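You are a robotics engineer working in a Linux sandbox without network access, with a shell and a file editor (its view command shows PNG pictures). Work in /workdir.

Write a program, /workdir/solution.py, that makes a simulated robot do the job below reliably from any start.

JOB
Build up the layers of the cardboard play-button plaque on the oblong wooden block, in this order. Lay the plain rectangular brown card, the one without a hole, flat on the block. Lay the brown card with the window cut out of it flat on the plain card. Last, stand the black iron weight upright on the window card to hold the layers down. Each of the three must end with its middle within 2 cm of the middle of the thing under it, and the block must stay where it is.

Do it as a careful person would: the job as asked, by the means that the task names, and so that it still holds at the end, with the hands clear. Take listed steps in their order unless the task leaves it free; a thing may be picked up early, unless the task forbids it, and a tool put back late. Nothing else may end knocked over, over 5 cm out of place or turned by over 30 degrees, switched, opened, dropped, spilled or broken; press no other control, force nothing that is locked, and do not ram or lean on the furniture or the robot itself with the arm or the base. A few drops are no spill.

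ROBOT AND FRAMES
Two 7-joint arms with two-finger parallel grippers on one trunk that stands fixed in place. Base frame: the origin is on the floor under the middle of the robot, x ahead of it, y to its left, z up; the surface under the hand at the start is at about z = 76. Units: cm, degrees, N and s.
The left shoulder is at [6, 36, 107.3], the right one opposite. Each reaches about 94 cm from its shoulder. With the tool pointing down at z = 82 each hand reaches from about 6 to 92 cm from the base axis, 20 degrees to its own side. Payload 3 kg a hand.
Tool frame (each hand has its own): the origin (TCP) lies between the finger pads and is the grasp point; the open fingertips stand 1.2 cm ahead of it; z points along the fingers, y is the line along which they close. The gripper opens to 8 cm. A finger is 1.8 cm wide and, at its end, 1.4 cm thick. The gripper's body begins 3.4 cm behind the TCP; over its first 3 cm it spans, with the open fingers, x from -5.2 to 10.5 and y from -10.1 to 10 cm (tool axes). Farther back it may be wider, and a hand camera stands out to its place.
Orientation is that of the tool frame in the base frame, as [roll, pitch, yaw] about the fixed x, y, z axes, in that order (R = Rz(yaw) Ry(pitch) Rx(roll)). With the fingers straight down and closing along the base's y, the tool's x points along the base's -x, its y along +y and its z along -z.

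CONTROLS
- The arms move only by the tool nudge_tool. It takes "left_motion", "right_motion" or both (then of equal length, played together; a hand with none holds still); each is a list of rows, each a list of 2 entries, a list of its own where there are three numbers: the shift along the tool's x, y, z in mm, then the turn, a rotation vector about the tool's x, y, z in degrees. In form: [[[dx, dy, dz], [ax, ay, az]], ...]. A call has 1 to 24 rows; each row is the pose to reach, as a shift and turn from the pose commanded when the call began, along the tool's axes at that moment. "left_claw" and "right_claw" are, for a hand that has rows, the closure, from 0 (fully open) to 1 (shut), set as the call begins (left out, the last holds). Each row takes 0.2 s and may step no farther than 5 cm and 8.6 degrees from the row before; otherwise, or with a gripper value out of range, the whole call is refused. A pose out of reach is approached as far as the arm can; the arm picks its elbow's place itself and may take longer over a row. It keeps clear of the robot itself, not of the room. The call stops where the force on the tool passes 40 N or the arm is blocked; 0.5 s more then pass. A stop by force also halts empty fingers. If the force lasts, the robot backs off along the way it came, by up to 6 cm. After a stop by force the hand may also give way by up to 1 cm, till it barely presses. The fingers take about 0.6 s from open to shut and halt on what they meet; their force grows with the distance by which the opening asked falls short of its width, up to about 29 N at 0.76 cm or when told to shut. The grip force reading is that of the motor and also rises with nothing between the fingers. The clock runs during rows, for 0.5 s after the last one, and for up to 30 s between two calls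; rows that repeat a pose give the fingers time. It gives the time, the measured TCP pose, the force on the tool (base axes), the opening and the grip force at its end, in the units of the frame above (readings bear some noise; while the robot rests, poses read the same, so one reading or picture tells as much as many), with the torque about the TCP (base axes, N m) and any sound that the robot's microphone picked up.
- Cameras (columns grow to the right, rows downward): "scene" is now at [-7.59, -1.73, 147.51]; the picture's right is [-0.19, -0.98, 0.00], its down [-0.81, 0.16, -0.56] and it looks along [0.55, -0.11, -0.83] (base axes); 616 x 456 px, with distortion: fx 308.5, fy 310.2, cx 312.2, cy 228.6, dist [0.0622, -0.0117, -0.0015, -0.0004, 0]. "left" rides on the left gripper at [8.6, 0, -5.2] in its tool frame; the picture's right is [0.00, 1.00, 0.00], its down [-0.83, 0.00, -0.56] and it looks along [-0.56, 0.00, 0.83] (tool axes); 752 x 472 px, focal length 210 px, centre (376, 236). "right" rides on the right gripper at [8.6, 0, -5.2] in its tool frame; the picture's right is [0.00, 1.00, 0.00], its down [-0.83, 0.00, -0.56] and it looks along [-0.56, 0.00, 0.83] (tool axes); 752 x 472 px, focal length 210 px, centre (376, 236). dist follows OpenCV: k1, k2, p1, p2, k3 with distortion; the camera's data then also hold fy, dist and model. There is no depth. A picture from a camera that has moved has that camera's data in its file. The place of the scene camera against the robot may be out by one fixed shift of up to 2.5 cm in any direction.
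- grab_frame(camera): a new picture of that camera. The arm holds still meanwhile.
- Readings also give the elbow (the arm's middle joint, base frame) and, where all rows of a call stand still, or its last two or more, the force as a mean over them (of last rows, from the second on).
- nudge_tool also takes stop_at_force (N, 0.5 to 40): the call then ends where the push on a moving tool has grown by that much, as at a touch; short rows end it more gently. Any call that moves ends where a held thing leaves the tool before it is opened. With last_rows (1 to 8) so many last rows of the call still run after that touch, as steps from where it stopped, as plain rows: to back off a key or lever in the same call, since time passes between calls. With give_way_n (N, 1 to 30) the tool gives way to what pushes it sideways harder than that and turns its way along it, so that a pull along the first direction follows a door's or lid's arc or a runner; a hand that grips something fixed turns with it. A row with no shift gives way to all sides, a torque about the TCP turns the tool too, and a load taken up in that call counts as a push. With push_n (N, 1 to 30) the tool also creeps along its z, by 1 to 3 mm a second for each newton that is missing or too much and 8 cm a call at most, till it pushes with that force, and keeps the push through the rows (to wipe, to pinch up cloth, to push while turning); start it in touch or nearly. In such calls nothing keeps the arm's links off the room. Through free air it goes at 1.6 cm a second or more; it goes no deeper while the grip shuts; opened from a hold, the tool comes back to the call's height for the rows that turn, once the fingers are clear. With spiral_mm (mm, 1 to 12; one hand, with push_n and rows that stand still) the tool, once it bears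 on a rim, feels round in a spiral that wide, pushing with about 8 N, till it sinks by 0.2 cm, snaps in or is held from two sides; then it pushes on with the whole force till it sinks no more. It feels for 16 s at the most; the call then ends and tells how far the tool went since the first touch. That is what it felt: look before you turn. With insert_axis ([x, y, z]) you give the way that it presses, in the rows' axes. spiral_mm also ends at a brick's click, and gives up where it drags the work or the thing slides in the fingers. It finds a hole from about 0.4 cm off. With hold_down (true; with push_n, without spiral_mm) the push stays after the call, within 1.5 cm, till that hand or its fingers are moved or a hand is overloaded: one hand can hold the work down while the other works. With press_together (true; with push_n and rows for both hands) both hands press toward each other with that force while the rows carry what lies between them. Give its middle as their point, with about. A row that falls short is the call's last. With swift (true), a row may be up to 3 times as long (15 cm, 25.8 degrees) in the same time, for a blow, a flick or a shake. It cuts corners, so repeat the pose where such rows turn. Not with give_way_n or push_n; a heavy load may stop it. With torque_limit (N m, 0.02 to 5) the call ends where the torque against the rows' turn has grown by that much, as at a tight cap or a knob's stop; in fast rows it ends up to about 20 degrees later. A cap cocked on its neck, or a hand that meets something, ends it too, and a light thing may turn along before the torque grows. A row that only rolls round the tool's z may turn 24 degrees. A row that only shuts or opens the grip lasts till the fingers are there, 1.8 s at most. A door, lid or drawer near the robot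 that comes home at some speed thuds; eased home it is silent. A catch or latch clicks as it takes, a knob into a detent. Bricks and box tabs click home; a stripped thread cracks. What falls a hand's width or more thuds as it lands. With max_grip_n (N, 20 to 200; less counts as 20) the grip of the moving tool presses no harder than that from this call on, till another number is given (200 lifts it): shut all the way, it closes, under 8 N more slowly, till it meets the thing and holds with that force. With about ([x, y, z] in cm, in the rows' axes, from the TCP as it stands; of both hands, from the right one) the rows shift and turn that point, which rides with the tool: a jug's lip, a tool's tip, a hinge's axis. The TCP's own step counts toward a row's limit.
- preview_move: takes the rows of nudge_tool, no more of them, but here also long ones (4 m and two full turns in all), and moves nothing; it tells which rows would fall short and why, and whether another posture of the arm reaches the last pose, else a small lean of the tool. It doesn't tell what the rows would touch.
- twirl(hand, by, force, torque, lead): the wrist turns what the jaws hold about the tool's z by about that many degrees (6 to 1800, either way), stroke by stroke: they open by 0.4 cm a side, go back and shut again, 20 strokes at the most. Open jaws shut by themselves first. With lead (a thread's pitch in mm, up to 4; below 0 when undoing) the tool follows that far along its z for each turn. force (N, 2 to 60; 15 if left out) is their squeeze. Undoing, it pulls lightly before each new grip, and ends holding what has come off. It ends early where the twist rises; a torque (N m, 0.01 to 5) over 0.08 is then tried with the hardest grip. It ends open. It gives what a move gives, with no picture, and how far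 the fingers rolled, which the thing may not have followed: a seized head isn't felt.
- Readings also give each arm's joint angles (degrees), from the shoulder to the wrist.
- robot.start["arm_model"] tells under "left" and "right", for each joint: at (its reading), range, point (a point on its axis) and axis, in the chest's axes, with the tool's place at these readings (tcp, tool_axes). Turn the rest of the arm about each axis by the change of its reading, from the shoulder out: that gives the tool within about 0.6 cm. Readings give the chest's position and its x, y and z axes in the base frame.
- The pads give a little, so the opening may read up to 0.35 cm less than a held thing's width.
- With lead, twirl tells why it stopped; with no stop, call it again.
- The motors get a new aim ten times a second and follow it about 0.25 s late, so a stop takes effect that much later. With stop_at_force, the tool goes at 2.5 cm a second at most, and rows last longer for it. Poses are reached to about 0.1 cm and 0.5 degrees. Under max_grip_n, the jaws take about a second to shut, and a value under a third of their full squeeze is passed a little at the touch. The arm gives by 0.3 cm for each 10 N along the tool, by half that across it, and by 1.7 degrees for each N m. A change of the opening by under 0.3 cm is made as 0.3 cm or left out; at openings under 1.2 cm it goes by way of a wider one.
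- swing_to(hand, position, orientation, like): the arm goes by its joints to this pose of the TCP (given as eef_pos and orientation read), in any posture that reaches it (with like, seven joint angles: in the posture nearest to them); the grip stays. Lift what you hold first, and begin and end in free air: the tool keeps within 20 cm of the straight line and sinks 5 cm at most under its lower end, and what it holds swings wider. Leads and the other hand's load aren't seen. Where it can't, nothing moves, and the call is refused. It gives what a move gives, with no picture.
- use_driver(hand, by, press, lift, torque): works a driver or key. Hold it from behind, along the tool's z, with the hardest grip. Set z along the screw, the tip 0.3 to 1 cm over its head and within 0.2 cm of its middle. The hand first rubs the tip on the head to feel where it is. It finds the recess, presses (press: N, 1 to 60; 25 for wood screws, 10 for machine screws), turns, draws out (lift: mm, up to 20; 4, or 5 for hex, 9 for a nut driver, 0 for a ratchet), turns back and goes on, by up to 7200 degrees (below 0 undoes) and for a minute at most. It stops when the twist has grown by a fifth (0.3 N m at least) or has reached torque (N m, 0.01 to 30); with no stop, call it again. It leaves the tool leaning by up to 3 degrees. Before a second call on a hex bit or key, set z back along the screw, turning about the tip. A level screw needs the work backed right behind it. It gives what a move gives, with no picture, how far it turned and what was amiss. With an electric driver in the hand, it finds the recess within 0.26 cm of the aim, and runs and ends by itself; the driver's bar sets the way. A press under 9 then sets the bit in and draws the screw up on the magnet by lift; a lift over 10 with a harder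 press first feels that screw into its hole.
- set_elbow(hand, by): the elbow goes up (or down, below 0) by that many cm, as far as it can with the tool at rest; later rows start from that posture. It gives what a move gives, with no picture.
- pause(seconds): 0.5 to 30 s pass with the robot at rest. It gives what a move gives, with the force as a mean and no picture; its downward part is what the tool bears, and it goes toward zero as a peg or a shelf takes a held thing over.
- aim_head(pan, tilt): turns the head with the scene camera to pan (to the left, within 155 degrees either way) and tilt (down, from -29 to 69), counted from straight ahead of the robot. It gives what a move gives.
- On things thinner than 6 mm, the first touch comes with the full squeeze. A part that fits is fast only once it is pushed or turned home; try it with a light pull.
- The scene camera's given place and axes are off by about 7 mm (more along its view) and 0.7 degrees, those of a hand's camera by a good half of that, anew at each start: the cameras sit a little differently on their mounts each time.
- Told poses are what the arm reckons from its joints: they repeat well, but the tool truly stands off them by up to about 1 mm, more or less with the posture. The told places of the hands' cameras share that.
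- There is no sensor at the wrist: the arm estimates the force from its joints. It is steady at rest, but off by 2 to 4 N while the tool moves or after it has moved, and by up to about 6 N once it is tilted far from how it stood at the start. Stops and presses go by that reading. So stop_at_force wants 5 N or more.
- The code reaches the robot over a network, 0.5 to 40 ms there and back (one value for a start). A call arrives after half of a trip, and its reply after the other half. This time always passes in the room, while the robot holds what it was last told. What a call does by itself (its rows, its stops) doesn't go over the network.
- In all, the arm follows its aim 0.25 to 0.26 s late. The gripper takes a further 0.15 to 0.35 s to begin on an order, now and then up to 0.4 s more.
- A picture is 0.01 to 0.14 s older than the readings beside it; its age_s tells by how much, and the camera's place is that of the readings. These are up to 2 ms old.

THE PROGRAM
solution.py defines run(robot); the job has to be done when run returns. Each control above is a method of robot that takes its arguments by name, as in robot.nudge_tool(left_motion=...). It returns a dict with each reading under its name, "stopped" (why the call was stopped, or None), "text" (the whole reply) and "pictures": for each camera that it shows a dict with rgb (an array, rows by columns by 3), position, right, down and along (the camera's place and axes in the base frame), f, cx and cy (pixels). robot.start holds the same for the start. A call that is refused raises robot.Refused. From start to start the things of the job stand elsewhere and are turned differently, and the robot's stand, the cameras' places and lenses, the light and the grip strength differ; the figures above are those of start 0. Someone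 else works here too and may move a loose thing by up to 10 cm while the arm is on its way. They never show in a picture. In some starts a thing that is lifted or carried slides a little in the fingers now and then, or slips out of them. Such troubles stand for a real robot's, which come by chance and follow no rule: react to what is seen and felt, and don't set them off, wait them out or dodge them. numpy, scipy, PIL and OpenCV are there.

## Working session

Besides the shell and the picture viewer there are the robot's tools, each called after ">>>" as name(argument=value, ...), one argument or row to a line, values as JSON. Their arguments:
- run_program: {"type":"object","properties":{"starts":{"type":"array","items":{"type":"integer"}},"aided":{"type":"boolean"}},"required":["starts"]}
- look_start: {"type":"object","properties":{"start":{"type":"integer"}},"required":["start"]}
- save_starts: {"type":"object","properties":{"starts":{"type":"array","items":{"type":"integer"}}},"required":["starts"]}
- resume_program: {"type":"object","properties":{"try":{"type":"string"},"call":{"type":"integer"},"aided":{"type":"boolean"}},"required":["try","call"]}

Start 0 reads:
clock: 0.0
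left_eef_pos: [58.4, 23.05, 99.76]
left_orientation: [-180.0, 0.0, 179.9]
left_contact_force: [0.0, 0.0, 0.0]
left_ft_torque: [0.0, 0.0, 0.0]
left_finger_gap: 7.99
left_gripper_force: 0.1
left_joint angles: [9.3, 3.5, 4.7, 125.6, -0.4, 50.8, 14.0]
left_elbow: [15.91, 33.71, 138.3]
right_eef_pos: [47.39, -20.98, 106.43]
right_orientation: [-179.9, 0.0, 180.0]
right_contact_force: [0.0, 0.0, 0.0]
right_ft_torque: [0.0, 0.0, 0.0]
right_finger_gap: 7.99
right_gripper_force: 0.0
right_joint angles: [11.3, -18.1, 8.3, 139.0, 2.9, 59.0, 17.6]
right_elbow: [3.71, -35.2, 139.91]
chest position: [-0.0, -0.01, 107.3]
chest axes: [[1.0, -0.0002, 0.0], [0.0002, 1.0, 0.0], [0.0, 0.0, 1.0]]
head pan, tilt: [-11.1, 55.8]
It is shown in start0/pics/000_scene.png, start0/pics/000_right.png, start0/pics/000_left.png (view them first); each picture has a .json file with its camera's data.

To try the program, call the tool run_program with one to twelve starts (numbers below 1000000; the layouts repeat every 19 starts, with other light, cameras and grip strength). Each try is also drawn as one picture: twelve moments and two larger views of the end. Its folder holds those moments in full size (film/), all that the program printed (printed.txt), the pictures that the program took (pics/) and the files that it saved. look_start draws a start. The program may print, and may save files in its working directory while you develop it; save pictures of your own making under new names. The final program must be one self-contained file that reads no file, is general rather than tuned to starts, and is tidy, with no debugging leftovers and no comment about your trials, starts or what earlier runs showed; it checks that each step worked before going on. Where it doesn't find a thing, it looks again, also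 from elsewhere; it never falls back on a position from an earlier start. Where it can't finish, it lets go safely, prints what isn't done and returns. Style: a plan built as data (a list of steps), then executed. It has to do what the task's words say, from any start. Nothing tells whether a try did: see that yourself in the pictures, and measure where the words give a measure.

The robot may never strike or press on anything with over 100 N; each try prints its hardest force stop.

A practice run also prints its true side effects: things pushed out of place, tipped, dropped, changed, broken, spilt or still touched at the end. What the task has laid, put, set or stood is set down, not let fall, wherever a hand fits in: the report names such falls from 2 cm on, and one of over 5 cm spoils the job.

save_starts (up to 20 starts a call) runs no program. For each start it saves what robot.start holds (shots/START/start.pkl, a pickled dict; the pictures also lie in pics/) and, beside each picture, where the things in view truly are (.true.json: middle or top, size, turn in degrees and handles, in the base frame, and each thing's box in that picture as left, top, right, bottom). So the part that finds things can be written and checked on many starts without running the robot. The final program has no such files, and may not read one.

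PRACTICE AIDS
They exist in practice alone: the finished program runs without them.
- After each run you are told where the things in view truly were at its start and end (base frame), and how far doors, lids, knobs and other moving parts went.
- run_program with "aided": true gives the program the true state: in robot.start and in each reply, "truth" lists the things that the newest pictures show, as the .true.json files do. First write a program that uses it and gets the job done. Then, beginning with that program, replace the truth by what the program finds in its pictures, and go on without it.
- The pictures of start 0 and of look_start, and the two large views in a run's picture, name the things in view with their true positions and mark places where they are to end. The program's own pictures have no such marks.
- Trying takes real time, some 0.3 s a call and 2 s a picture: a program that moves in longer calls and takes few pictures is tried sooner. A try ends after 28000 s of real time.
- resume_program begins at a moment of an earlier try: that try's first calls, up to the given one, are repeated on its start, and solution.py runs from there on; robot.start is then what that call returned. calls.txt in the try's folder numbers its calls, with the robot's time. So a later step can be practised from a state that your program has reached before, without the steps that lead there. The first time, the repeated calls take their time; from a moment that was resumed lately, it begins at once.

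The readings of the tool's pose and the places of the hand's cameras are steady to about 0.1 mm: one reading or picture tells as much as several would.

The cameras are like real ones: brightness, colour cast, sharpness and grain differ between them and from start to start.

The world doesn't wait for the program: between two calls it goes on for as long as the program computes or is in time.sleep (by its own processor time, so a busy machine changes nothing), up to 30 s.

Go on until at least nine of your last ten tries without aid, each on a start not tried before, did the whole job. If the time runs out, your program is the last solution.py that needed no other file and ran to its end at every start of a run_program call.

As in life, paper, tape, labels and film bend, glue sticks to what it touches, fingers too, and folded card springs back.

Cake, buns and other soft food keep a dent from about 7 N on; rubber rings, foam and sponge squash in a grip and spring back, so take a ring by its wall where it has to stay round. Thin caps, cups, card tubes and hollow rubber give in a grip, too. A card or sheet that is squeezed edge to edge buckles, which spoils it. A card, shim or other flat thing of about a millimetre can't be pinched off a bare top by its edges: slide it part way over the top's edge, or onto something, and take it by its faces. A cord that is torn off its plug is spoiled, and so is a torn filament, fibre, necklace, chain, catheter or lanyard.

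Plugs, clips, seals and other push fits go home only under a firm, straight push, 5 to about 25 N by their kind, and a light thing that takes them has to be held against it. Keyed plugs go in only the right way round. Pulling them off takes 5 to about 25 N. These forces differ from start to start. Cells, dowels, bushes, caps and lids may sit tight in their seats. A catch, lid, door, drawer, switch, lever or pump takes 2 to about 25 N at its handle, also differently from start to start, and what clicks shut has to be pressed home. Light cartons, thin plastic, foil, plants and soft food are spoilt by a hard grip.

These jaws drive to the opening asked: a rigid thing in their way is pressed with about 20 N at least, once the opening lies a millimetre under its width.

```bash
cd /workdir; ls -laR . | head -50; cat start0/pics/*.json; nproc; free -g; python3 -c "import cv2, scipy, numpy, sys; print(cv2.__version__, scipy.__version__, numpy.__version__, sys.version)"
```

```text
.:
total 16
drwxr-xr-x  4 agent agent 4096 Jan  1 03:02 .
drwxr-xr-x 22 root  root  4096 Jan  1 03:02 ..
drwxr-xr-x  2 agent agent 4096 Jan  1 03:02 pics
drwxr-xr-x  3 agent agent 4096 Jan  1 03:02 start0

./pics:
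total 8
drwxr-xr-x 2 agent agent 4096 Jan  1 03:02 .
drwxr-xr-x 4 agent agent 4096 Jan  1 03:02 ..

./start0:
total 12
drwxr-xr-x 3 agent agent 4096 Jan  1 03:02 .
drwxr-xr-x 4 agent agent 4096 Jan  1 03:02 ..
drwxr-xr-x 2 agent agent 4096 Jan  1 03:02 pics

./start0/pics:
total 1392
drwxr-xr-x 2 agent agent   4096 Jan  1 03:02 .
drwxr-xr-x 3 agent agent   4096 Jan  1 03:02 ..
-rw-r--r-- 1 agent agent    195 Jan  1  1970 000_left.json
-rw-r--r-- 1 agent agent 464598 Jan  1  1970 000_left.png
-rw-r--r-- 1 agent agent    196 Jan  1  1970 000_right.json
-rw-r--r-- 1 agent agent 501430 Jan  1  1970 000_right.png
-rw-r--r-- 1 agent agent    275 Jan  1  1970 000_scene.json
-rw-r--r-- 1 agent agent 430413 Jan  1  1970 000_scene.png
{"position": [49.69, 22.99, 105.03], "right": [0.0018, 1.0, -0.0009], "down": [0.8265, -0.0009, 0.5629], "along": [0.5629, -0.0017, -0.8265], "f": 210.2, "cx": 376.0, "cy": 236.0, "age_s": 0.028}{"position": [38.82, -21.02, 111.74], "right": [-0.0002, 1.0, -0.0026], "down": [0.8268, 0.0016, 0.5625], "along": [0.5625, -0.0021, -0.8268], "f": 210.2, "cx": 376.0, "cy": 236.0, "age_s": 0.025}{"position": [-7.59, -1.73, 147.51], "right": [-0.1934, -0.9811, 0.0], "down": [-0.8117, 0.16, -0.5618], "along": [0.5512, -0.1086, -0.8273], "f": 308.5, "cx": 312.2, "cy": 228.6, "fy": 310.2, "dist": [0.0622, -0.0117, -0.0015, -0.0004, 0], "model": "radial", "age_s": 0.043}2
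               total        used        free      shared  buff/cache   available
Mem:               3           0           3           0           0           3
Swap:              0           0           0
4.12.0 1.16.1 2.3.5 3.13.15 (main, Aug  5 2026, 12:25:43) [GCC 15.3.0]
```

View /workdir/start0/pics/000_scene.png

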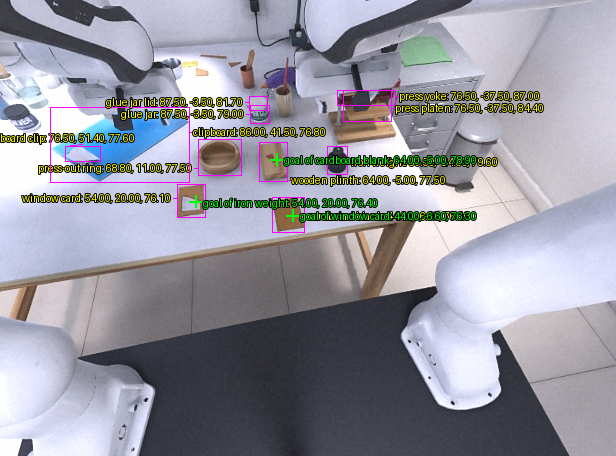

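View /workdir/start0/pics/000_right.png

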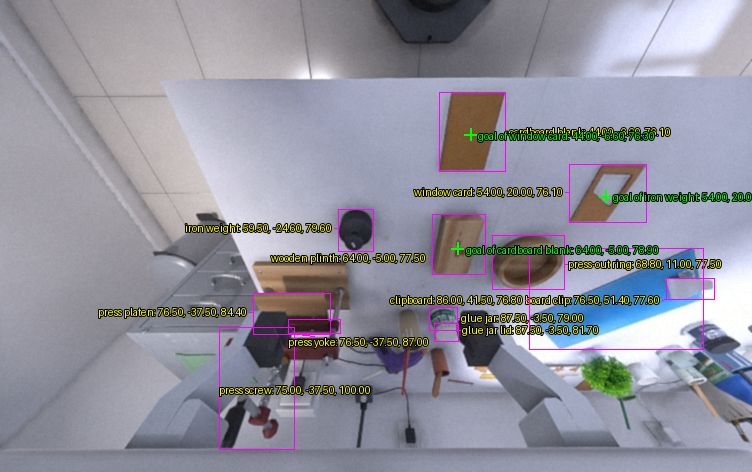

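View /workdir/start0/pics/000_left.png

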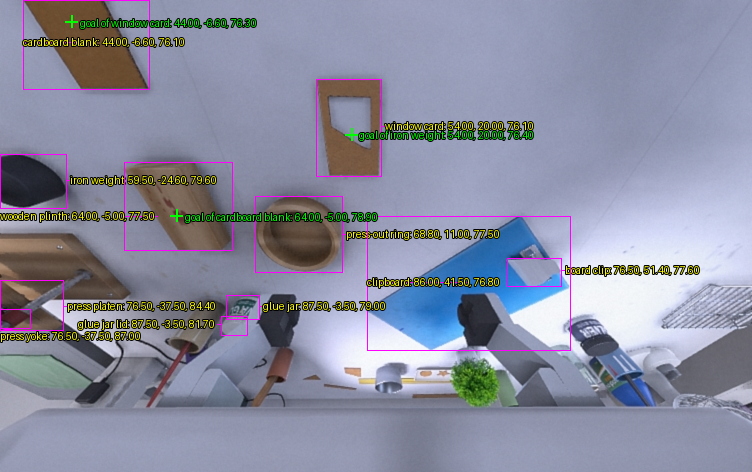

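>>> save_starts(
  starts=[0,1,2,3,4,5,6,7,8,9,10,11,12,13,14,15,16,17,18],
)

```text
shots/0: start.pkl, pics/000_scene.true.json, pics/000_right.true.json, pics/000_left.true.json
shots/1: start.pkl, pics/000_scene.true.json, pics/000_right.true.json, pics/000_left.true.json
shots/2: start.pkl, pics/000_scene.true.json, pics/000_right.true.json, pics/000_left.true.json
shots/3: start.pkl, pics/000_scene.true.json, pics/000_right.true.json, pics/000_left.true.json
shots/4: start.pkl, pics/000_scene.true.json, pics/000_right.true.json, pics/000_left.true.json
shots/5: start.pkl, pics/000_scene.true.json, pics/000_right.true.json, pics/000_left.true.json
shots/6: start.pkl, pics/000_scene.true.json, pics/000_right.true.json, pics/000_left.true.json
shots/7: start.pkl, pics/000_scene.true.json, pics/000_right.true.json, pics/000_left.true.json
shots/8: start.pkl, pics/000_scene.true.json, pics/000_right.true.json, pics/000_left.true.json
shots/9: start.pkl, pics/000_scene.true.json, pics/000_right.true.json, pics/000_left.true.json
shots/10: start.pkl, pics/000_scene.true.json, pics/000_right.true.json, pics/000_left.true.json
shots/11: start.pkl, pics/000_scene.true.json, pics/000_right.true.json, pics/000_left.true.json
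shots/12: start.pkl, pics/000_scene.true.json, pics/000_right.true.json, pics/000_left.true.json
shots/13: start.pkl, pics/000_scene.true.json, pics/000_right.true.json, pics/000_left.true.json
shots/14: start.pkl, pics/000_scene.true.json, pics/000_right.true.json, pics/000_left.true.json
shots/15: start.pkl, pics/000_scene.true.json, pics/000_right.true.json, pics/000_left.true.json
shots/16: start.pkl, pics/000_scene.true.json, pics/000_right.true.json, pics/000_left.true.json
shots/17: start.pkl, pics/000_scene.true.json, pics/000_right.true.json, pics/000_left.true.json
shots/18: start.pkl, pics/000_scene.true.json, pics/000_right.true.json, pics/000_left.true.json
```

```bash
cd /workdir; ls shots/0 shots/0/pics; cat shots/0/pics/000_scene.true.json; echo; python3 -c "
import pickle
d=pickle.load(open('shots/0/start.pkl','rb'))
for k,v in d.items():
    if k=='pictures':
        for c,p in v.items(): print(c,{a:(b if a!='rgb' else b.shape) for a,b in p.items()})
    else: print(k,':',v)
"
```

```text
shots/0:
pics
start.pkl

shots/0/pics:
000_left.json
000_left.png
000_left.true.json
000_right.json
000_right.png
000_right.true.json
000_scene.json
000_scene.png
000_scene.true.json
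{"time_s": 0.0, "things": [{"name": "cardboard blank", "centre": [44.0, -6.6, 76.1], "size": [7.5, 10.8, 0.3], "yaw": -90.0, "tilt": 0, "foot_top_z": [76.0, 76.3], "box": [272, 197, 304, 232]}, {"name": "wooden plinth", "top": [64.0, -5.0, 78.9], "size": [12.0, 6.6], "yaw": 0.0}, {"name": "window card", "centre": [54.0, 20.0, 76.1], "size": [7.1, 10.8, 0.3], "yaw": -90.0, "tilt": 0, "foot_top_z": [76.0, 76.3], "box": [177, 184, 205, 217]}, {"name": "top cardboard blank", "top": [44.0, -6.6, 76.3], "size": [8.0, 11.2], "yaw": -90.0}, {"name": "iron weight", "centre": [59.5, -24.6, 79.6], "size": [6.2, 6.2, 7.2], "yaw": -158.0, "tilt": 0, "foot_top_z": [76.0, 83.2], "box": [327, 146, 347, 174]}, {"name": "press-out ring", "centre": [68.8, 11.0, 77.5], "size": [12.6, 12.6, 3.0], "yaw": -90.0, "tilt": 0, "foot_top_z": [76.0, 79.0], "box": [198, 139, 241, 175]}, {"name": "press screw", "centre": [75.0, -37.5, 100.0], "handles": [[70.0, -37.5, 104.0]], "moves": "turns", "axis": [0.0, 0.0, -1.0], "pivot": [76.5, -37.5, 100.5], "now": 0.0, "shut_open": [0.0, 1800.0]}, {"name": "wooden plinth", "centre": [64.0, -5.0, 77.5], "size": [13.0, 7.0, 3.0], "yaw": 0.0, "tilt": 0, "foot_top_z": [76.0, 79.0], "box": [259, 142, 287, 181]}, {"name": "press yoke", "centre": [76.5, -37.5, 87.0], "moves": "slides", "axis": [0.0, 0.0, -1.0], "now": 0.0, "shut_open": [0.0, 6.0], "box": [337, 90, 395, 105]}, {"name": "press platen", "centre": [76.5, -37.5, 84.4], "moves": "slides", "axis": [0.0, 0.0, 1.0], "now": -0.0, "shut_open": [0.0, 1.4], "box": [343, 90, 391, 121]}, {"name": "board clip", "centre": [76.5, 51.4, 77.6], "handles": [[74.6, 53.4, 78.5]], "moves": "turns", "axis": [-0.72, -0.69, 0.0], "pivot": [75.6, 52.3, 77.4], "now": -0.0, "shut_open": [0.0, 28.0], "box": [65, 146, 100, 161]},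 {"name": "clipboard", "centre": [86.0, 41.5, 76.8], "size": [24.0, 34.7, 1.7], "yaw": 44.0, "tilt": 0, "foot_top_z": [76.0, 77.7], "box": [50, 107, 189, 182]}, {"name": "glue jar lid", "centre": [87.5, -3.5, 81.7], "size": [6.0, 5.9, 1.3], "yaw": -80.0, "tilt": 0, "foot_top_z": [81.0, 82.3], "box": [249, 96, 267, 110]}, {"name": "glue jar", "centre": [87.5, -3.5, 79.0], "size": [6.4, 6.4, 6.0], "yaw": -80.0, "tilt": 0, "foot_top_z": [76.0, 82.0], "box": [250, 105, 269, 123]}]}
stopped : None
text : clock: 0.0
left_eef_pos: [58.4, 23.05, 99.76]
left_orientation: [-180.0, 0.0, 179.9]
left_contact_force: [0.0, 0.0, 0.0]
left_ft_torque: [0.0, 0.0, 0.0]
left_finger_gap: 7.99
left_gripper_force: 0.1
left_joint angles: [9.3, 3.5, 4.7, 125.6, -0.4, 50.8, 14.0]
left_elbow: [15.91, 33.71, 138.3]
right_eef_pos: [47.39, -20.98, 106.43]
right_orientation: [-179.9, 0.0, 180.0]
right_contact_force: [0.0, 0.0, 0.0]
right_ft_torque: [0.0, 0.0, 0.0]
right_finger_gap: 7.99
right_gripper_force: 0.0
right_joint angles: [11.3, -18.1, 8.3, 139.0, 2.9, 59.0, 17.6]
right_elbow: [3.71, -35.2, 139.91]
chest position: [-0.0, -0.01, 107.3]
chest axes: [[1.0, -0.0002, 0.0], [0.0002, 1.0, 0.0], [0.0, 0.0, 1.0]]
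head pan, tilt: [-11.1, 55.8]
clock : 0.0
left_eef_pos : [58.4, 23.05, 99.76]
left_orientation : [-180.0, 0.0, 179.9]
left_contact_force : [0.0, 0.0, 0.0]
left_ft_torque : [0.0, 0.0, 0.0]
left_finger_gap : 7.99
left_gripper_force : 0.1
left_joint angles : [9.3, 3.5, 4.7, 125.6, -0.4, 50.8, 14.0]
left_elbow : [15.91, 33.71, 138.3]
right_eef_pos : [47.39, -20.98, 106.43]
right_orientation : [-179.9, 0.0, 180.0]
right_contact_force : [0.0, 0.0, 0.0]
right_ft_torque : [0.0, 0.0, 0.0]
right_finger_gap : 7.99
right_gripper_force : 0.0
right_joint angles : [11.3, -18.1, 8.3, 139.0, 2.9, 59.0, 17.6]
right_elbow : [3.71, -35.2, 139.91]
chest position : [-0.0, -0.01, 107.3]
chest axes : [[1.0, -0.0002, 0.0], [0.0002, 1.0, 0.0], [0.0, 0.0, 1.0]]
head pan, tilt : [-11.1, 55.8]
scene {'position': array([ -7.59,  -1.73, 147.51]), 'right': array([-0.1934, -0.9811,  0.    ]), 'down': array([-0.8117,  0.16  , -0.5618]), 'along': array([ 0.5512, -0.1086, -0.8273]), 'f': 308.5, 'cx': 312.2, 'cy': 228.6, 'fy': 310.2, 'dist': array([ 0.0622, -0.0117, -0.0015, -0.0004,  0.    ]), 'model': 'radial', 'age_s': 0.043, 'rgb': (456, 616, 3)}
right {'position': array([ 38.82, -21.02, 111.74]), 'right': array([-2.0e-04,  1.0e+00, -2.6e-03]), 'down': array([0.8268, 0.0016, 0.5625]), 'along': array([ 0.5625, -0.0021, -0.8268]), 'f': 210.2, 'cx': 376.0, 'cy': 236.0, 'age_s': 0.025, 'rgb': (472, 752, 3)}
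left {'position': array([ 49.69,  22.99, 105.03]), 'right': array([ 1.8e-03,  1.0e+00, -9.0e-04]), 'down': array([ 0.8265, -0.0009,  0.5629]), 'along': array([ 0.5629, -0.0017, -0.8265]), 'f': 210.2, 'cx': 376.0, 'cy': 236.0, 'age_s': 0.028, 'rgb': (472, 752, 3)}
arm_model : {'left': {'at': [9.25, 3.54, 4.66, 125.64, -0.35, 50.79, 14.04], 'range': [[-164.0, 164.0], [-99.0, 99.0], [-164.0, 164.0], [6.0, 174.0], [-164.0, 164.0], [-33.0, 179.0], [-209.0, 119.0]], 'point': [[6.0, 36.0, 0.0], [6.0, 36.0, 0.0], [7.92, 35.69, 31.54], [15.92, 33.71, 31.03], [49.85, 25.22, 13.18], [49.85, 25.22, 13.18], [58.39, 23.06, 2.48]], 'axis': [[0.0, 0.0, -1.0], [0.1608, 0.987, 0.0], [-0.0609, 0.0099, -0.9981], [0.2402, 0.9707, -0.005], [-0.7518, 0.1893, 0.6316], [0.244, 0.9698, -0.0002], [-0.0007, 0.0004, 1.0]], 'slides': [False, False, False, False, False, False, False], 'tcp': [58.4, 23.06, -7.52], 'tool_axes': [[-1.0, 0.0015, -0.0007], [0.0015, 1.0, -0.0004], [0.0007, -0.0004, -1.0]]}, 'right': {'at': [11.28, -18.14, 8.29, 139.03, 2.88, 59.0, 17.65], 'range': [[-164.0, 164.0], [-99.0, 99.0], [-164.0, 164.0], [6.0, 174.0], [-164.0, 164.0], [-33.0, 179.0], [-209.0, 119.0]], 'point': [[6.0, -36.0, 0.0], [6.0, -36.0, 0.0], [-3.65, -37.92, 30.03], [3.72, -35.24, 32.57], [39.01, -23.59, 19.84], [39.01, -23.59, 19.84], [47.39, -20.94, 9.14]], 'axis': [[0.0, 0.0, 1.0], [-0.1956, 0.9807, 0.0], [-0.3054, -0.0609, 0.9503], [-0.3279, 0.9437, -0.0449], [0.8168, 0.2593, -0.5154], [-0.3037, 0.9528, -0.0019], [0.0001, -0.0019, -1.0]], 'slides': [False, False, False, False, False, False, False], 'tcp': [47.39, -20.96, -0.86], 'tool_axes': [[-1.0, -0.0005, -0.0001], [-0.0005, 1.0, -0.0019], [0.0001, -0.0019, -1.0]]}}
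```

```bash
cd /workdir; cat > tab.py <<'E'
import json,pickle,glob
for s in range(19):
    d=pickle.load(open(f'shots/{s}/start.pkl','rb'))
    th={}
    for c in ['scene','left','right']:
        for t in json.load(open(f'shots/{s}/pics/000_{c}.true.json'))['things']:
            if 'centre' in t: th[t['name']]=t
    print('---',s,d['left_eef_pos'],d['right_eef_pos'],d['head pan, tilt'] if 'head pan, tilt' in d else '', d['left_orientation'],d['right_orientation'])
    for n,t in th.items():
        if 'size' in t: print('   ',n,t['centre'],t['size'],t['yaw'],t.get('foot_top_z'))
        else: print('   ',n,t['centre'])
E
python3 tab.py
```

```text
--- 0 [58.4, 23.05, 99.76] [47.39, -20.98, 106.43] [-11.1, 55.8] [-180.0, 0.0, 179.9] [-179.9, 0.0, 180.0]
    cardboard blank [44.0, -6.6, 76.1] [7.5, 10.8, 0.3] -90.0 [76.0, 76.3]
    window card [54.0, 20.0, 76.1] [7.1, 10.8, 0.3] -90.0 [76.0, 76.3]
    iron weight [59.5, -24.6, 79.6] [6.2, 6.2, 7.2] -158.0 [76.0, 83.2]
    press-out ring [68.8, 11.0, 77.5] [12.6, 12.6, 3.0] -90.0 [76.0, 79.0]
    press screw [75.0, -37.5, 100.0]
    wooden plinth [64.0, -5.0, 77.5] [13.0, 7.0, 3.0] 0.0 [76.0, 79.0]
    press yoke [76.5, -37.5, 87.0]
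    press platen [76.5, -37.5, 84.4]
    board clip [76.5, 51.4, 77.6]
    clipboard [86.0, 41.5, 76.8] [24.0, 34.7, 1.7] 44.0 [76.0, 77.7]
    glue jar lid [87.5, -3.5, 81.7] [6.0, 5.9, 1.3] -80.0 [81.0, 82.3]
    glue jar [87.5, -3.5, 79.0] [6.4, 6.4, 6.0] -80.0 [76.0, 82.0]
--- 1 [59.73, 22.08, 99.27] [49.71, -20.25, 100.52] [-1.6, 52.2] [180.0, 0.0, 180.0] [-180.0, 0.0, -180.0]
    cardboard blank [32.8, -18.4, 76.1] [7.5, 10.8, 0.3] -90.0 [76.0, 76.3]
    window card [44.0, 15.0, 76.1] [7.1, 10.8, 0.3] -90.0 [76.0, 76.3]
    iron weight [46.1, -20.3, 79.6] [6.2, 6.2, 7.2] -34.0 [76.0, 83.2]
    wooden plinth [54.0, -10.0, 77.5] [13.0, 7.0, 3.0] 0.0 [76.0, 79.0]
    press screw [65.0, -42.5, 100.0]
    press-out ring [58.8, 6.0, 77.5] [12.6, 12.6, 3.0] -90.0 [76.0, 79.0]
    press yoke [66.5, -42.5, 87.0]
    clipboard [76.0, 36.5, 76.8] [24.0, 34.7, 1.7] 44.0 [76.0, 77.7]
    press platen [66.5, -42.5, 84.4]
    board clip [66.5, 46.4, 77.6]
    glue brush [80.1, -18.4, 84.8] [1.6, 1.0, 17.8] 60.0 [76.5, 93.1]
    glue jar lid [77.5, -8.5, 81.7] [6.0, 5.9, 1.3] -80.0 [81.0, 82.3]
    glue brush pot [78.5, -17.5, 80.2] [5.4, 5.4, 8.5] -90.0 [76.0, 84.5]
    glue jar [77.5, -8.5, 79.0] [6.4, 6.4, 6.0] -80.0 [76.0, 82.0]
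--- 2 [51.39, 20.1, 106.62] [50.57, -19.78, 103.88] [8.6, 45.3] [180.0, 0.0, 179.9] [179.9, 0.0, -180.0]
    cardboard blank [54.0, -6.1, 76.1] [7.5, 10.8, 0.3] -90.0 [76.0, 76.3]
    window card [59.0, 20.0, 76.1] [7.1, 10.8, 0.3] -90.0 [76.0, 76.3]
    iron weight [55.8, -24.1, 79.6] [6.2, 6.2, 7.2] -104.0 [76.0, 83.2]
    press screw [80.0, -37.5, 100.0]
    wooden plinth [69.0, -5.0, 77.5] [13.0, 7.0, 3.0] 0.0 [76.0, 79.0]
    press-out ring [73.8, 11.0, 77.5] [12.6, 12.6, 3.0] -90.0 [76.0, 79.0]
    press yoke [81.5, -37.5, 87.0]
    press platen [81.5, -37.5, 84.4]
--- 3 [57.09, 25.83, 104.13] [52.43, -30.16, 106.43] [0.8, 60.0] [-180.0, 0.0, 180.0] [180.0, 0.0, -179.9]
    cardboard blank [40.0, -12.7, 76.1] [7.5, 10.8, 0.3] -90.0 [76.0, 76.3]
    window card [49.0, 20.0, 76.1] [7.1, 10.8, 0.3] -90.0 [76.0, 76.3]
    iron weight [57.0, -29.3, 79.6] [6.2, 6.2, 7.2] -98.0 [76.0, 83.2]
    press screw [70.0, -37.5, 100.0]
    press yoke [71.5, -37.5, 87.0]
    press platen [71.5, -37.5, 84.4]
    press-out ring [63.8, 11.0, 77.5] [12.6, 12.6, 3.0] -90.0 [76.0, 79.0]
    wooden plinth [59.0, -5.0, 77.5] [13.0, 7.0, 3.0] 0.0 [76.0, 79.0]
    board clip [71.5, 51.4, 77.6]
    clipboard [81.0, 41.5, 76.8] [24.0, 34.7, 1.7] 44.0 [76.0, 77.7]
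    glue brush [85.1, -13.5, 84.8] [1.6, 1.0, 17.8] 60.0 [76.5, 93.1]
    glue jar lid [82.5, -3.5, 81.7] [6.0, 5.9, 1.3] -80.0 [81.0, 82.3]
    glue brush pot [83.5, -12.5, 80.2] [5.4, 5.4, 8.5] -90.0 [76.0, 84.5]
--- 4 [46.78, 29.63, 105.46] [51.36, -20.67, 103.66] [-16.2, 39.1] [180.0, 0.1, 180.0] [-180.0, 0.0, 180.0]
    cardboard blank [54.6, 11.9, 76.1] [7.5, 10.8, 0.3] -90.0 [76.0, 76.3]
    window card [64.0, 20.0, 76.1] [7.1, 10.8, 0.3] -90.0 [76.0, 76.3]
    iron weight [50.2, -20.9, 79.6] [6.2, 6.2, 7.2] -137.0 [76.0, 83.2]
    press screw [85.0, -37.5, 100.0]
    wooden plinth [74.0, -5.0, 77.5] [13.0, 7.0, 3.0] 0.0 [76.0, 79.0]
    press yoke [86.5, -37.5, 87.0]
    press platen [86.5, -37.5, 84.4]
--- 5 [60.97, 31.52, 105.62] [64.15, -23.54, 98.13] [7.4, 52.4] [-180.0, 0.0, 179.9] [-180.0, 0.0, 180.0]
    cardboard blank [49.4, 1.4, 76.1] [7.5, 10.8, 0.3] -90.0 [76.0, 76.3]
    window card [59.0, 20.0, 76.1] [7.1, 10.8, 0.3] -90.0 [76.0, 76.3]
    iron weight [54.4, -16.5, 79.6] [6.2, 6.2, 7.2] 143.0 [76.0, 83.2]
    press screw [80.0, -37.5, 100.0]
    press yoke [81.5, -37.5, 87.0]
    press platen [81.5, -37.5, 84.4]
    wooden plinth [69.0, -5.0, 77.5] [13.0, 7.0, 3.0] 0.0 [76.0, 79.0]
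    glue brush [95.1, -13.5, 84.8] [1.6, 1.0, 17.8] 60.0 [76.5, 93.1]
    glue brush pot [93.5, -12.5, 80.2] [5.4, 5.4, 8.5] -90.0 [76.0, 84.5]
    press-out ring [73.8, 11.0, 77.5] [12.6, 12.6, 3.0] -90.0 [76.0, 79.0]
    glue jar lid [92.5, -3.5, 81.7] [6.0, 5.9, 1.3] -80.0 [81.0, 82.3]
    glue jar [92.5, -3.5, 79.0] [6.4, 6.4, 6.0] -80.0 [76.0, 82.0]
    board clip [81.5, 51.4, 77.6]
    hot-melt stick [105.1, -20.2, 85.1]
--- 6 [58.28, 32.23, 101.91] [49.86, -17.89, 107.1] [15.2, 59.4] [180.0, 0.0, -180.0] [180.0, 0.0, -179.9]
    cardboard blank [36.2, 14.8, 76.1] [7.5, 10.8, 0.3] -90.0 [76.0, 76.3]
    window card [49.0, 20.0, 76.1] [7.1, 10.8, 0.3] -90.0 [76.0, 76.3]
    iron weight [41.3, -14.1, 79.6] [6.2, 6.2, 7.2] 87.0 [76.0, 83.2]
    press screw [70.0, -37.5, 100.0]
    press-out ring [63.8, 11.0, 77.5] [12.6, 12.6, 3.0] -90.0 [76.0, 79.0]
    wooden plinth [59.0, -5.0, 77.5] [13.0, 7.0, 3.0] 0.0 [76.0, 79.0]
    board clip [71.5, 51.4, 77.6]
    press yoke [71.5, -37.5, 87.0]
    clipboard [81.0, 41.5, 76.8] [24.0, 34.7, 1.7] 44.0 [76.0, 77.7]
    press platen [71.5, -37.5, 84.4]
    glue brush [85.1, -13.5, 84.8] [1.6, 1.0, 17.8] 60.0 [76.5, 93.1]
    glue jar lid [82.5, -3.5, 81.7] [6.0, 5.9, 1.3] -80.0 [81.0, 82.3]
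    glue brush pot [83.5, -12.5, 80.2] [5.4, 5.4, 8.5] -90.0 [76.0, 84.5]
--- 7 [60.66, 11.93, 98.76] [57.72, -26.48, 106.02] [2.1, 46.7] [-180.0, -0.1, -180.0] [-180.0, 0.0, 179.7]
    cardboard blank [46.5, -15.9, 76.1] [7.5, 10.8, 0.3] -90.0 [76.0, 76.3]
    window card [54.0, 15.0, 76.1] [7.1, 10.8, 0.3] -90.0 [76.0, 76.3]
    iron weight [52.5, -33.7, 79.6] [6.2, 6.2, 7.2] -38.0 [76.0, 83.2]
    press-out ring [68.8, 6.0, 77.5] [12.6, 12.6, 3.0] -90.0 [76.0, 79.0]
    press screw [75.0, -42.5, 100.0]
    wooden plinth [64.0, -10.0, 77.5] [13.0, 7.0, 3.0] 0.0 [76.0, 79.0]
    press yoke [76.5, -42.5, 87.0]
    press platen [76.5, -42.5, 84.4]
    glue jar lid [87.5, -8.5, 81.7] [6.0, 5.9, 1.3] -80.0 [81.0, 82.3]
    glue jar [87.5, -8.5, 79.0] [6.4, 6.4, 6.0] -80.0 [76.0, 82.0]
    glue brush [90.1, -18.5, 84.8] [1.6, 1.0, 17.8] 60.0 [76.5, 93.1]
    glue brush pot [88.5, -17.5, 80.2] [5.4, 5.4, 8.5] -90.0 [76.0, 84.5]
    clipboard [86.0, 36.5, 76.8] [24.0, 34.7, 1.7] 44.0 [76.0, 77.7]
    board clip [76.5, 46.4, 77.6]
--- 8 [64.32, 18.11, 103.58] [48.35, -25.23, 106.91] [-18.4, 48.3] [-180.0, 0.1, 180.0] [180.0, 0.0, -180.0]
    cardboard blank [41.3, -16.9, 76.1] [7.5, 10.8, 0.3] -90.0 [76.0, 76.3]
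    window card [49.0, 15.0, 76.1] [7.1, 10.8, 0.3] -90.0 [76.0, 76.3]
    iron weight [37.8, -29.1, 79.6] [6.2, 6.2, 7.2] 4.0 [76.0, 83.2]
    press screw [70.0, -42.5, 100.0]
    press-out ring [63.8, 6.0, 77.5] [12.6, 12.6, 3.0] -90.0 [76.0, 79.0]
    wooden plinth [59.0, -10.0, 77.5] [13.0, 7.0, 3.0] 0.0 [76.0, 79.0]
    press yoke [71.5, -42.5, 87.0]
    press platen [71.5, -42.5, 84.4]
    clipboard [81.0, 36.5, 76.8] [24.0, 34.7, 1.7] 44.0 [76.0, 77.7]
    glue jar lid [82.5, -8.5, 81.7] [6.0, 5.9, 1.3] -80.0 [81.0, 82.3]
    board clip [71.5, 46.4, 77.6]
    glue jar [82.5, -8.5, 79.0] [6.4, 6.4, 6.0] -80.0 [76.0, 82.0]
    glue brush [85.1, -18.5, 84.8] [1.6, 1.0, 17.8] 60.0 [76.5, 93.1]
--- 9 [53.62, 17.45, 102.21] [49.43, -25.36, 101.18] [-11.1, 39.8] [-180.0, 0.1, 180.0] [180.0, 0.0, -180.0]
    cardboard blank [44.4, -4.7, 76.1] [7.5, 10.8, 0.3] -90.0 [76.0, 76.3]
    window card [49.0, 10.0, 76.1] [7.1, 10.8, 0.3] -90.0 [76.0, 76.3]
    iron weight [45.2, -29.7, 79.6] [6.2, 6.2, 7.2] 141.0 [76.0, 83.2]
    wooden plinth [59.0, -15.0, 77.5] [13.0, 7.0, 3.0] 0.0 [76.0, 79.0]
    press screw [70.0, -47.5, 100.0]
    press-out ring [63.8, 1.0, 77.5] [12.6, 12.6, 3.0] -90.0 [76.0, 79.0]
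    press yoke [71.5, -47.5, 87.0]
    press platen [71.5, -47.5, 84.4]
    board clip [71.5, 41.4, 77.6]
    glue brush [85.1, -23.5, 84.8] [1.6, 1.0, 17.8] 60.0 [76.5, 93.1]
    glue jar lid [82.5, -13.5, 81.7] [6.0, 5.9, 1.3] -80.0 [81.0, 82.3]
    clipboard [81.0, 31.5, 76.8] [24.0, 34.7, 1.7] 44.0 [76.0, 77.7]
    glue brush pot [83.5, -22.5, 80.2] [5.4, 5.4, 8.5] -90.0 [76.0, 84.5]
    glue jar [82.5, -13.5, 79.0] [6.4, 6.4, 6.0] -80.0 [76.0, 82.0]
--- 10 [60.81, 25.6, 97.87] [54.38, -33.04, 99.58] [-16.4, 57.7] [-180.0, 0.0, 180.0] [-180.0, 0.0, -180.0]
    cardboard blank [42.1, 6.3, 76.1] [7.5, 10.8, 0.3] -90.0 [76.0, 76.3]
    window card [54.0, 10.0, 76.1] [7.1, 10.8, 0.3] -90.0 [76.0, 76.3]
    iron weight [51.2, -35.5, 79.6] [6.2, 6.2, 7.2] -134.0 [76.0, 83.2]
    press screw [75.0, -47.5, 100.0]
    press yoke [76.5, -47.5, 87.0]
    board clip [76.5, 41.4, 77.6]
    wooden plinth [64.0, -15.0, 77.5] [13.0, 7.0, 3.0] 0.0 [76.0, 79.0]
    press platen [76.5, -47.5, 84.4]
    press-out ring [68.8, 1.0, 77.5] [12.6, 12.6, 3.0] -90.0 [76.0, 79.0]
    clipboard [86.0, 31.5, 76.8] [24.0, 34.7, 1.7] 44.0 [76.0, 77.7]
    glue brush [90.1, -23.4, 84.8] [1.6, 1.0, 17.8] 60.0 [76.5, 93.1]
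    glue brush pot [88.5, -22.5, 80.2] [5.4, 5.4, 8.5] -90.0 [76.0, 84.5]
    glue jar lid [87.5, -13.5, 81.7] [6.0, 5.9, 1.3] -80.0 [81.0, 82.3]
    glue jar [87.5, -13.5, 79.0] [6.4, 6.4, 6.0] -80.0 [76.0, 82.0]
--- 11 [45.02, 28.77, 101.55] [47.98, -7.33, 102.05] [-13.6, 57.6] [-180.0, -0.1, -180.0] [180.0, 0.0, -180.0]
    cardboard blank [32.8, 24.2, 76.1] [7.5, 10.8, 0.3] -90.0 [76.0, 76.3]
    window card [44.0, 25.0, 76.1] [7.1, 10.8, 0.3] -90.0 [76.0, 76.3]
    iron weight [46.8, -24.5, 79.6] [6.2, 6.2, 7.2] -137.0 [76.0, 83.2]
    wooden plinth [54.0, 0.0, 77.5] [13.0, 7.0, 3.0] 0.0 [76.0, 79.0]
    press screw [65.0, -32.5, 100.0]
    press-out ring [58.8, 16.0, 77.5] [12.6, 12.6, 3.0] -90.0 [76.0, 79.0]
    press yoke [66.5, -32.5, 87.0]
    press platen [66.5, -32.5, 84.4]
    glue brush [80.1, -8.5, 84.8] [1.6, 1.0, 17.8] 60.0 [76.5, 93.1]
    glue jar lid [77.5, 1.5, 81.7] [6.0, 5.9, 1.3] -80.0 [81.0, 82.3]
    glue brush pot [78.5, -7.5, 80.2] [5.4, 5.4, 8.5] -90.0 [76.0, 84.5]
    glue jar [77.5, 1.5, 79.0] [6.4, 6.4, 6.0] -80.0 [76.0, 82.0]
    board clip [66.5, 56.4, 77.6]
    clipboard [76.0, 46.5, 76.8] [24.0, 34.7, 1.7] 44.0 [76.0, 77.7]
--- 12 [53.13, 34.49, 103.25] [58.27, -13.12, 97.75] [-6.6, 47.3] [180.0, 0.0, 180.0] [-180.0, 0.1, 179.9]
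    cardboard blank [47.0, 23.7, 76.1] [7.5, 10.8, 0.3] -90.0 [76.0, 76.3]
    window card [59.0, 20.0, 76.1] [7.1, 10.8, 0.3] -90.0 [76.0, 76.3]
    iron weight [57.6, -9.9, 79.6] [6.2, 6.2, 7.2] -95.0 [76.0, 83.2]
    wooden plinth [69.0, -5.0, 77.5] [13.0, 7.0, 3.0] 0.0 [76.0, 79.0]
    press screw [80.0, -37.5, 100.0]
    press-out ring [73.8, 11.0, 77.5] [12.6, 12.6, 3.0] -90.0 [76.0, 79.0]
    press yoke [81.5, -37.5, 87.0]
    press platen [81.5, -37.5, 84.4]
    glue jar lid [92.5, -3.5, 81.7] [6.0, 5.9, 1.3] -80.0 [81.0, 82.3]
    glue brush [95.1, -13.5, 84.8] [1.6, 1.0, 17.8] 60.0 [76.5, 93.1]
    glue brush pot [93.5, -12.5, 80.2] [5.4, 5.4, 8.5] -90.0 [76.0, 84.5]
    glue jar [92.5, -3.5, 79.0] [6.4, 6.4, 6.0] -80.0 [76.0, 82.0]
    board clip [81.5, 51.4, 77.6]
--- 13 [48.08, 19.84, 97.09] [63.73, -17.41, 100.91] [19.7, 60.9] [180.0, 0.0, 179.9] [180.0, 0.0, 180.0]
    cardboard blank [42.9, 0.9, 76.1] [7.5, 10.8, 0.3] -90.0 [76.0, 76.3]
    window card [54.0, 15.0, 76.1] [7.1, 10.8, 0.3] -90.0 [76.0, 76.3]
    iron weight [39.9, -11.9, 79.6] [6.2, 6.2, 7.2] 115.0 [76.0, 83.2]
    wooden plinth [64.0, -10.0, 77.5] [13.0, 7.0, 3.0] 0.0 [76.0, 79.0]
    press screw [75.0, -42.5, 100.0]
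    glue brush [90.1, -18.5, 84.8] [1.6, 1.0, 17.8] 60.0 [76.5, 93.1]
    press yoke [76.5, -42.5, 87.0]
    glue jar lid [87.5, -8.5, 81.7] [6.0, 5.9, 1.3] -80.0 [81.0, 82.3]
    press-out ring [68.8, 6.0, 77.5] [12.6, 12.6, 3.0] -90.0 [76.0, 79.0]
    press platen [76.5, -42.5, 84.4]
    glue brush pot [88.5, -17.5, 80.2] [5.4, 5.4, 8.5] -90.0 [76.0, 84.5]
    glue jar [87.5, -8.5, 79.0] [6.4, 6.4, 6.0] -80.0 [76.0, 82.0]
    hot-melt stick [100.1, -25.2, 85.1]
    hot glue gun [100.0, -20.0, 80.6] [19.3, 5.7, 9.4] 90.0 [75.8, 85.3]
--- 14 [54.71, 30.16, 105.41] [56.58, -18.35, 96.69] [8.4, 47.4] [180.0, 0.1, 179.9] [180.0, 0.0, 180.0]
    cardboard blank [51.5, 11.9, 76.1] [7.5, 10.8, 0.3] -90.0 [76.0, 76.3]
    window card [59.0, 20.0, 76.1] [7.1, 10.8, 0.3] -90.0 [76.0, 76.3]
    iron weight [59.6, -25.9, 79.6] [6.2, 6.2, 7.2] 118.0 [76.0, 83.2]
    wooden plinth [69.0, -5.0, 77.5] [13.0, 7.0, 3.0] 0.0 [76.0, 79.0]
    press screw [80.0, -37.5, 100.0]
    press yoke [81.5, -37.5, 87.0]
    press platen [81.5, -37.5, 84.4]
    press-out ring [73.8, 11.0, 77.5] [12.6, 12.6, 3.0] -90.0 [76.0, 79.0]
    glue brush [95.1, -13.5, 84.8] [1.6, 1.0, 17.8] 60.0 [76.5, 93.1]
    glue brush pot [93.5, -12.5, 80.2] [5.4, 5.4, 8.5] -90.0 [76.0, 84.5]
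    glue jar lid [92.5, -3.5, 81.7] [6.0, 5.9, 1.3] -80.0 [81.0, 82.3]
    glue jar [92.5, -3.5, 79.0] [6.4, 6.4, 6.0] -80.0 [76.0, 82.0]
    board clip [81.5, 51.4, 77.6]
--- 15 [55.7, 28.98, 96.78] [47.95, -23.17, 103.28] [-16.5, 46.8] [180.0, 0.0, -180.0] [180.0, 0.0, 179.9]
    cardboard blank [37.9, -7.5, 76.1] [7.5, 10.8, 0.3] -90.0 [76.0, 76.3]
    window card [44.0, 20.0, 76.1] [7.1, 10.8, 0.3] -90.0 [76.0, 76.3]
    iron weight [52.0, -27.2, 79.6] [6.2, 6.2, 7.2] 139.0 [76.0, 83.2]
    press screw [65.0, -37.5, 100.0]
    press-out ring [58.8, 11.0, 77.5] [12.6, 12.6, 3.0] -90.0 [76.0, 79.0]
    press yoke [66.5, -37.5, 87.0]
    press platen [66.5, -37.5, 84.4]
    board clip [66.5, 51.4, 77.6]
    clipboard [76.0, 41.5, 76.8] [24.0, 34.7, 1.7] 44.0 [76.0, 77.7]
    wooden plinth [54.0, -5.0, 77.5] [13.0, 7.0, 3.0] 0.0 [76.0, 79.0]
    glue brush [80.1, -13.5, 84.8] [1.6, 1.0, 17.8] 60.0 [76.5, 93.1]
    glue brush pot [78.5, -12.5, 80.2] [5.4, 5.4, 8.5] -90.0 [76.0, 84.5]
    glue jar lid [77.5, -3.5, 81.7] [6.0, 5.9, 1.3] -80.0 [81.0, 82.3]
    glue jar [77.5, -3.5, 79.0] [6.4, 6.4, 6.0] -80.0 [76.0, 82.0]
--- 16 [57.66, 27.65, 106.65] [59.42, -34.9, 100.63] [7.2, 47.7] [180.0, 0.0, -179.9] [-180.0, 0.0, -180.0]
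    cardboard blank [57.5, -16.2, 76.1] [7.5, 10.8, 0.3] -90.0 [76.0, 76.3]
    window card [54.0, 20.0, 76.1] [7.1, 10.8, 0.3] -90.0 [76.0, 76.3]
    iron weight [59.6, -28.5, 79.6] [6.2, 6.2, 7.2] 143.0 [76.0, 83.2]
    press screw [75.0, -37.5, 100.0]
    press yoke [76.5, -37.5, 87.0]
    press platen [76.5, -37.5, 84.4]
    press-out ring [68.8, 11.0, 77.5] [12.6, 12.6, 3.0] -90.0 [76.0, 79.0]
    wooden plinth [64.0, -5.0, 77.5] [13.0, 7.0, 3.0] 0.0 [76.0, 79.0]
    glue brush [90.1, -13.5, 84.8] [1.6, 1.0, 17.8] 60.0 [76.5, 93.1]
    board clip [76.5, 51.4, 77.6]
    glue brush pot [88.5, -12.5, 80.2] [5.4, 5.4, 8.5] -90.0 [76.0, 84.5]
    clipboard [86.0, 41.5, 76.8] [24.0, 34.7, 1.7] 44.0 [76.0, 77.7]
--- 17 [47.29, 24.41, 104.09] [58.64, -20.98, 106.39] [6.2, 37.2] [180.0, 0.1, 179.9] [180.0, 0.0, 180.0]
    cardboard blank [49.3, -1.8, 76.1] [7.5, 10.8, 0.3] -90.0 [76.0, 76.3]
    window card [59.0, 25.0, 76.1] [7.1, 10.8, 0.3] -90.0 [76.0, 76.3]
    iron weight [56.6, -25.2, 79.6] [6.2, 6.2, 7.2] -105.0 [76.0, 83.2]
    press screw [80.0, -32.5, 100.0]
    press yoke [81.5, -32.5, 87.0]
    press platen [81.5, -32.5, 84.4]
    wooden plinth [69.0, 0.0, 77.5] [13.0, 7.0, 3.0] 0.0 [76.0, 79.0]
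    press-out ring [73.8, 16.0, 77.5] [12.6, 12.6, 3.0] -90.0 [76.0, 79.0]
    glue brush [95.1, -8.5, 84.8] [1.6, 1.0, 17.8] 60.0 [76.5, 93.1]
--- 18 [52.11, 11.68, 107.2] [46.99, -25.64, 105.75] [-1.6, 55.4] [-180.0, 0.0, -180.0] [180.0, 0.1, -180.0]
    cardboard blank [50.2, -25.1, 76.1] [7.5, 10.8, 0.3] -90.0 [76.0, 76.3]
    window card [54.0, 10.0, 76.1] [7.1, 10.8, 0.3] -90.0 [76.0, 76.3]
    iron weight [39.5, -22.8, 79.6] [6.2, 6.2, 7.2] 99.0 [76.0, 83.2]
    wooden plinth [64.0, -15.0, 77.5] [13.0, 7.0, 3.0] 0.0 [76.0, 79.0]
    press-out ring [68.8, 1.0, 77.5] [12.6, 12.6, 3.0] -90.0 [76.0, 79.0]
    press screw [75.0, -47.5, 100.0]
    press yoke [76.5, -47.5, 87.0]
    press platen [76.5, -47.5, 84.4]
```

```bash
cd /workdir; cat > mont.py <<'E'
import pickle,cv2,numpy as np
for cam in ['scene','left','right']:
  for k,rng in enumerate([range(0,6),range(6,12),range(12,19)]):
    ims=[]
    for s in rng:
        d=pickle.load(open(f'shots/{s}/start.pkl','rb'))
        im=d['pictures'][cam]['rgb'][:,:,::-1].copy()
        cv2.putText(im,str(s),(10,30),0,1,(0,0,255),2)
        ims.append(im)
    while len(ims)%3: ims.append(ims[0]*0)
    cv2.imwrite(f'pics/m_{cam}{k}.png',np.vstack([np.hstack(ims[i:i+3]) for i in range(0,len(ims),3)]))
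E
python3 mont.py
```

```text
(no output)
```

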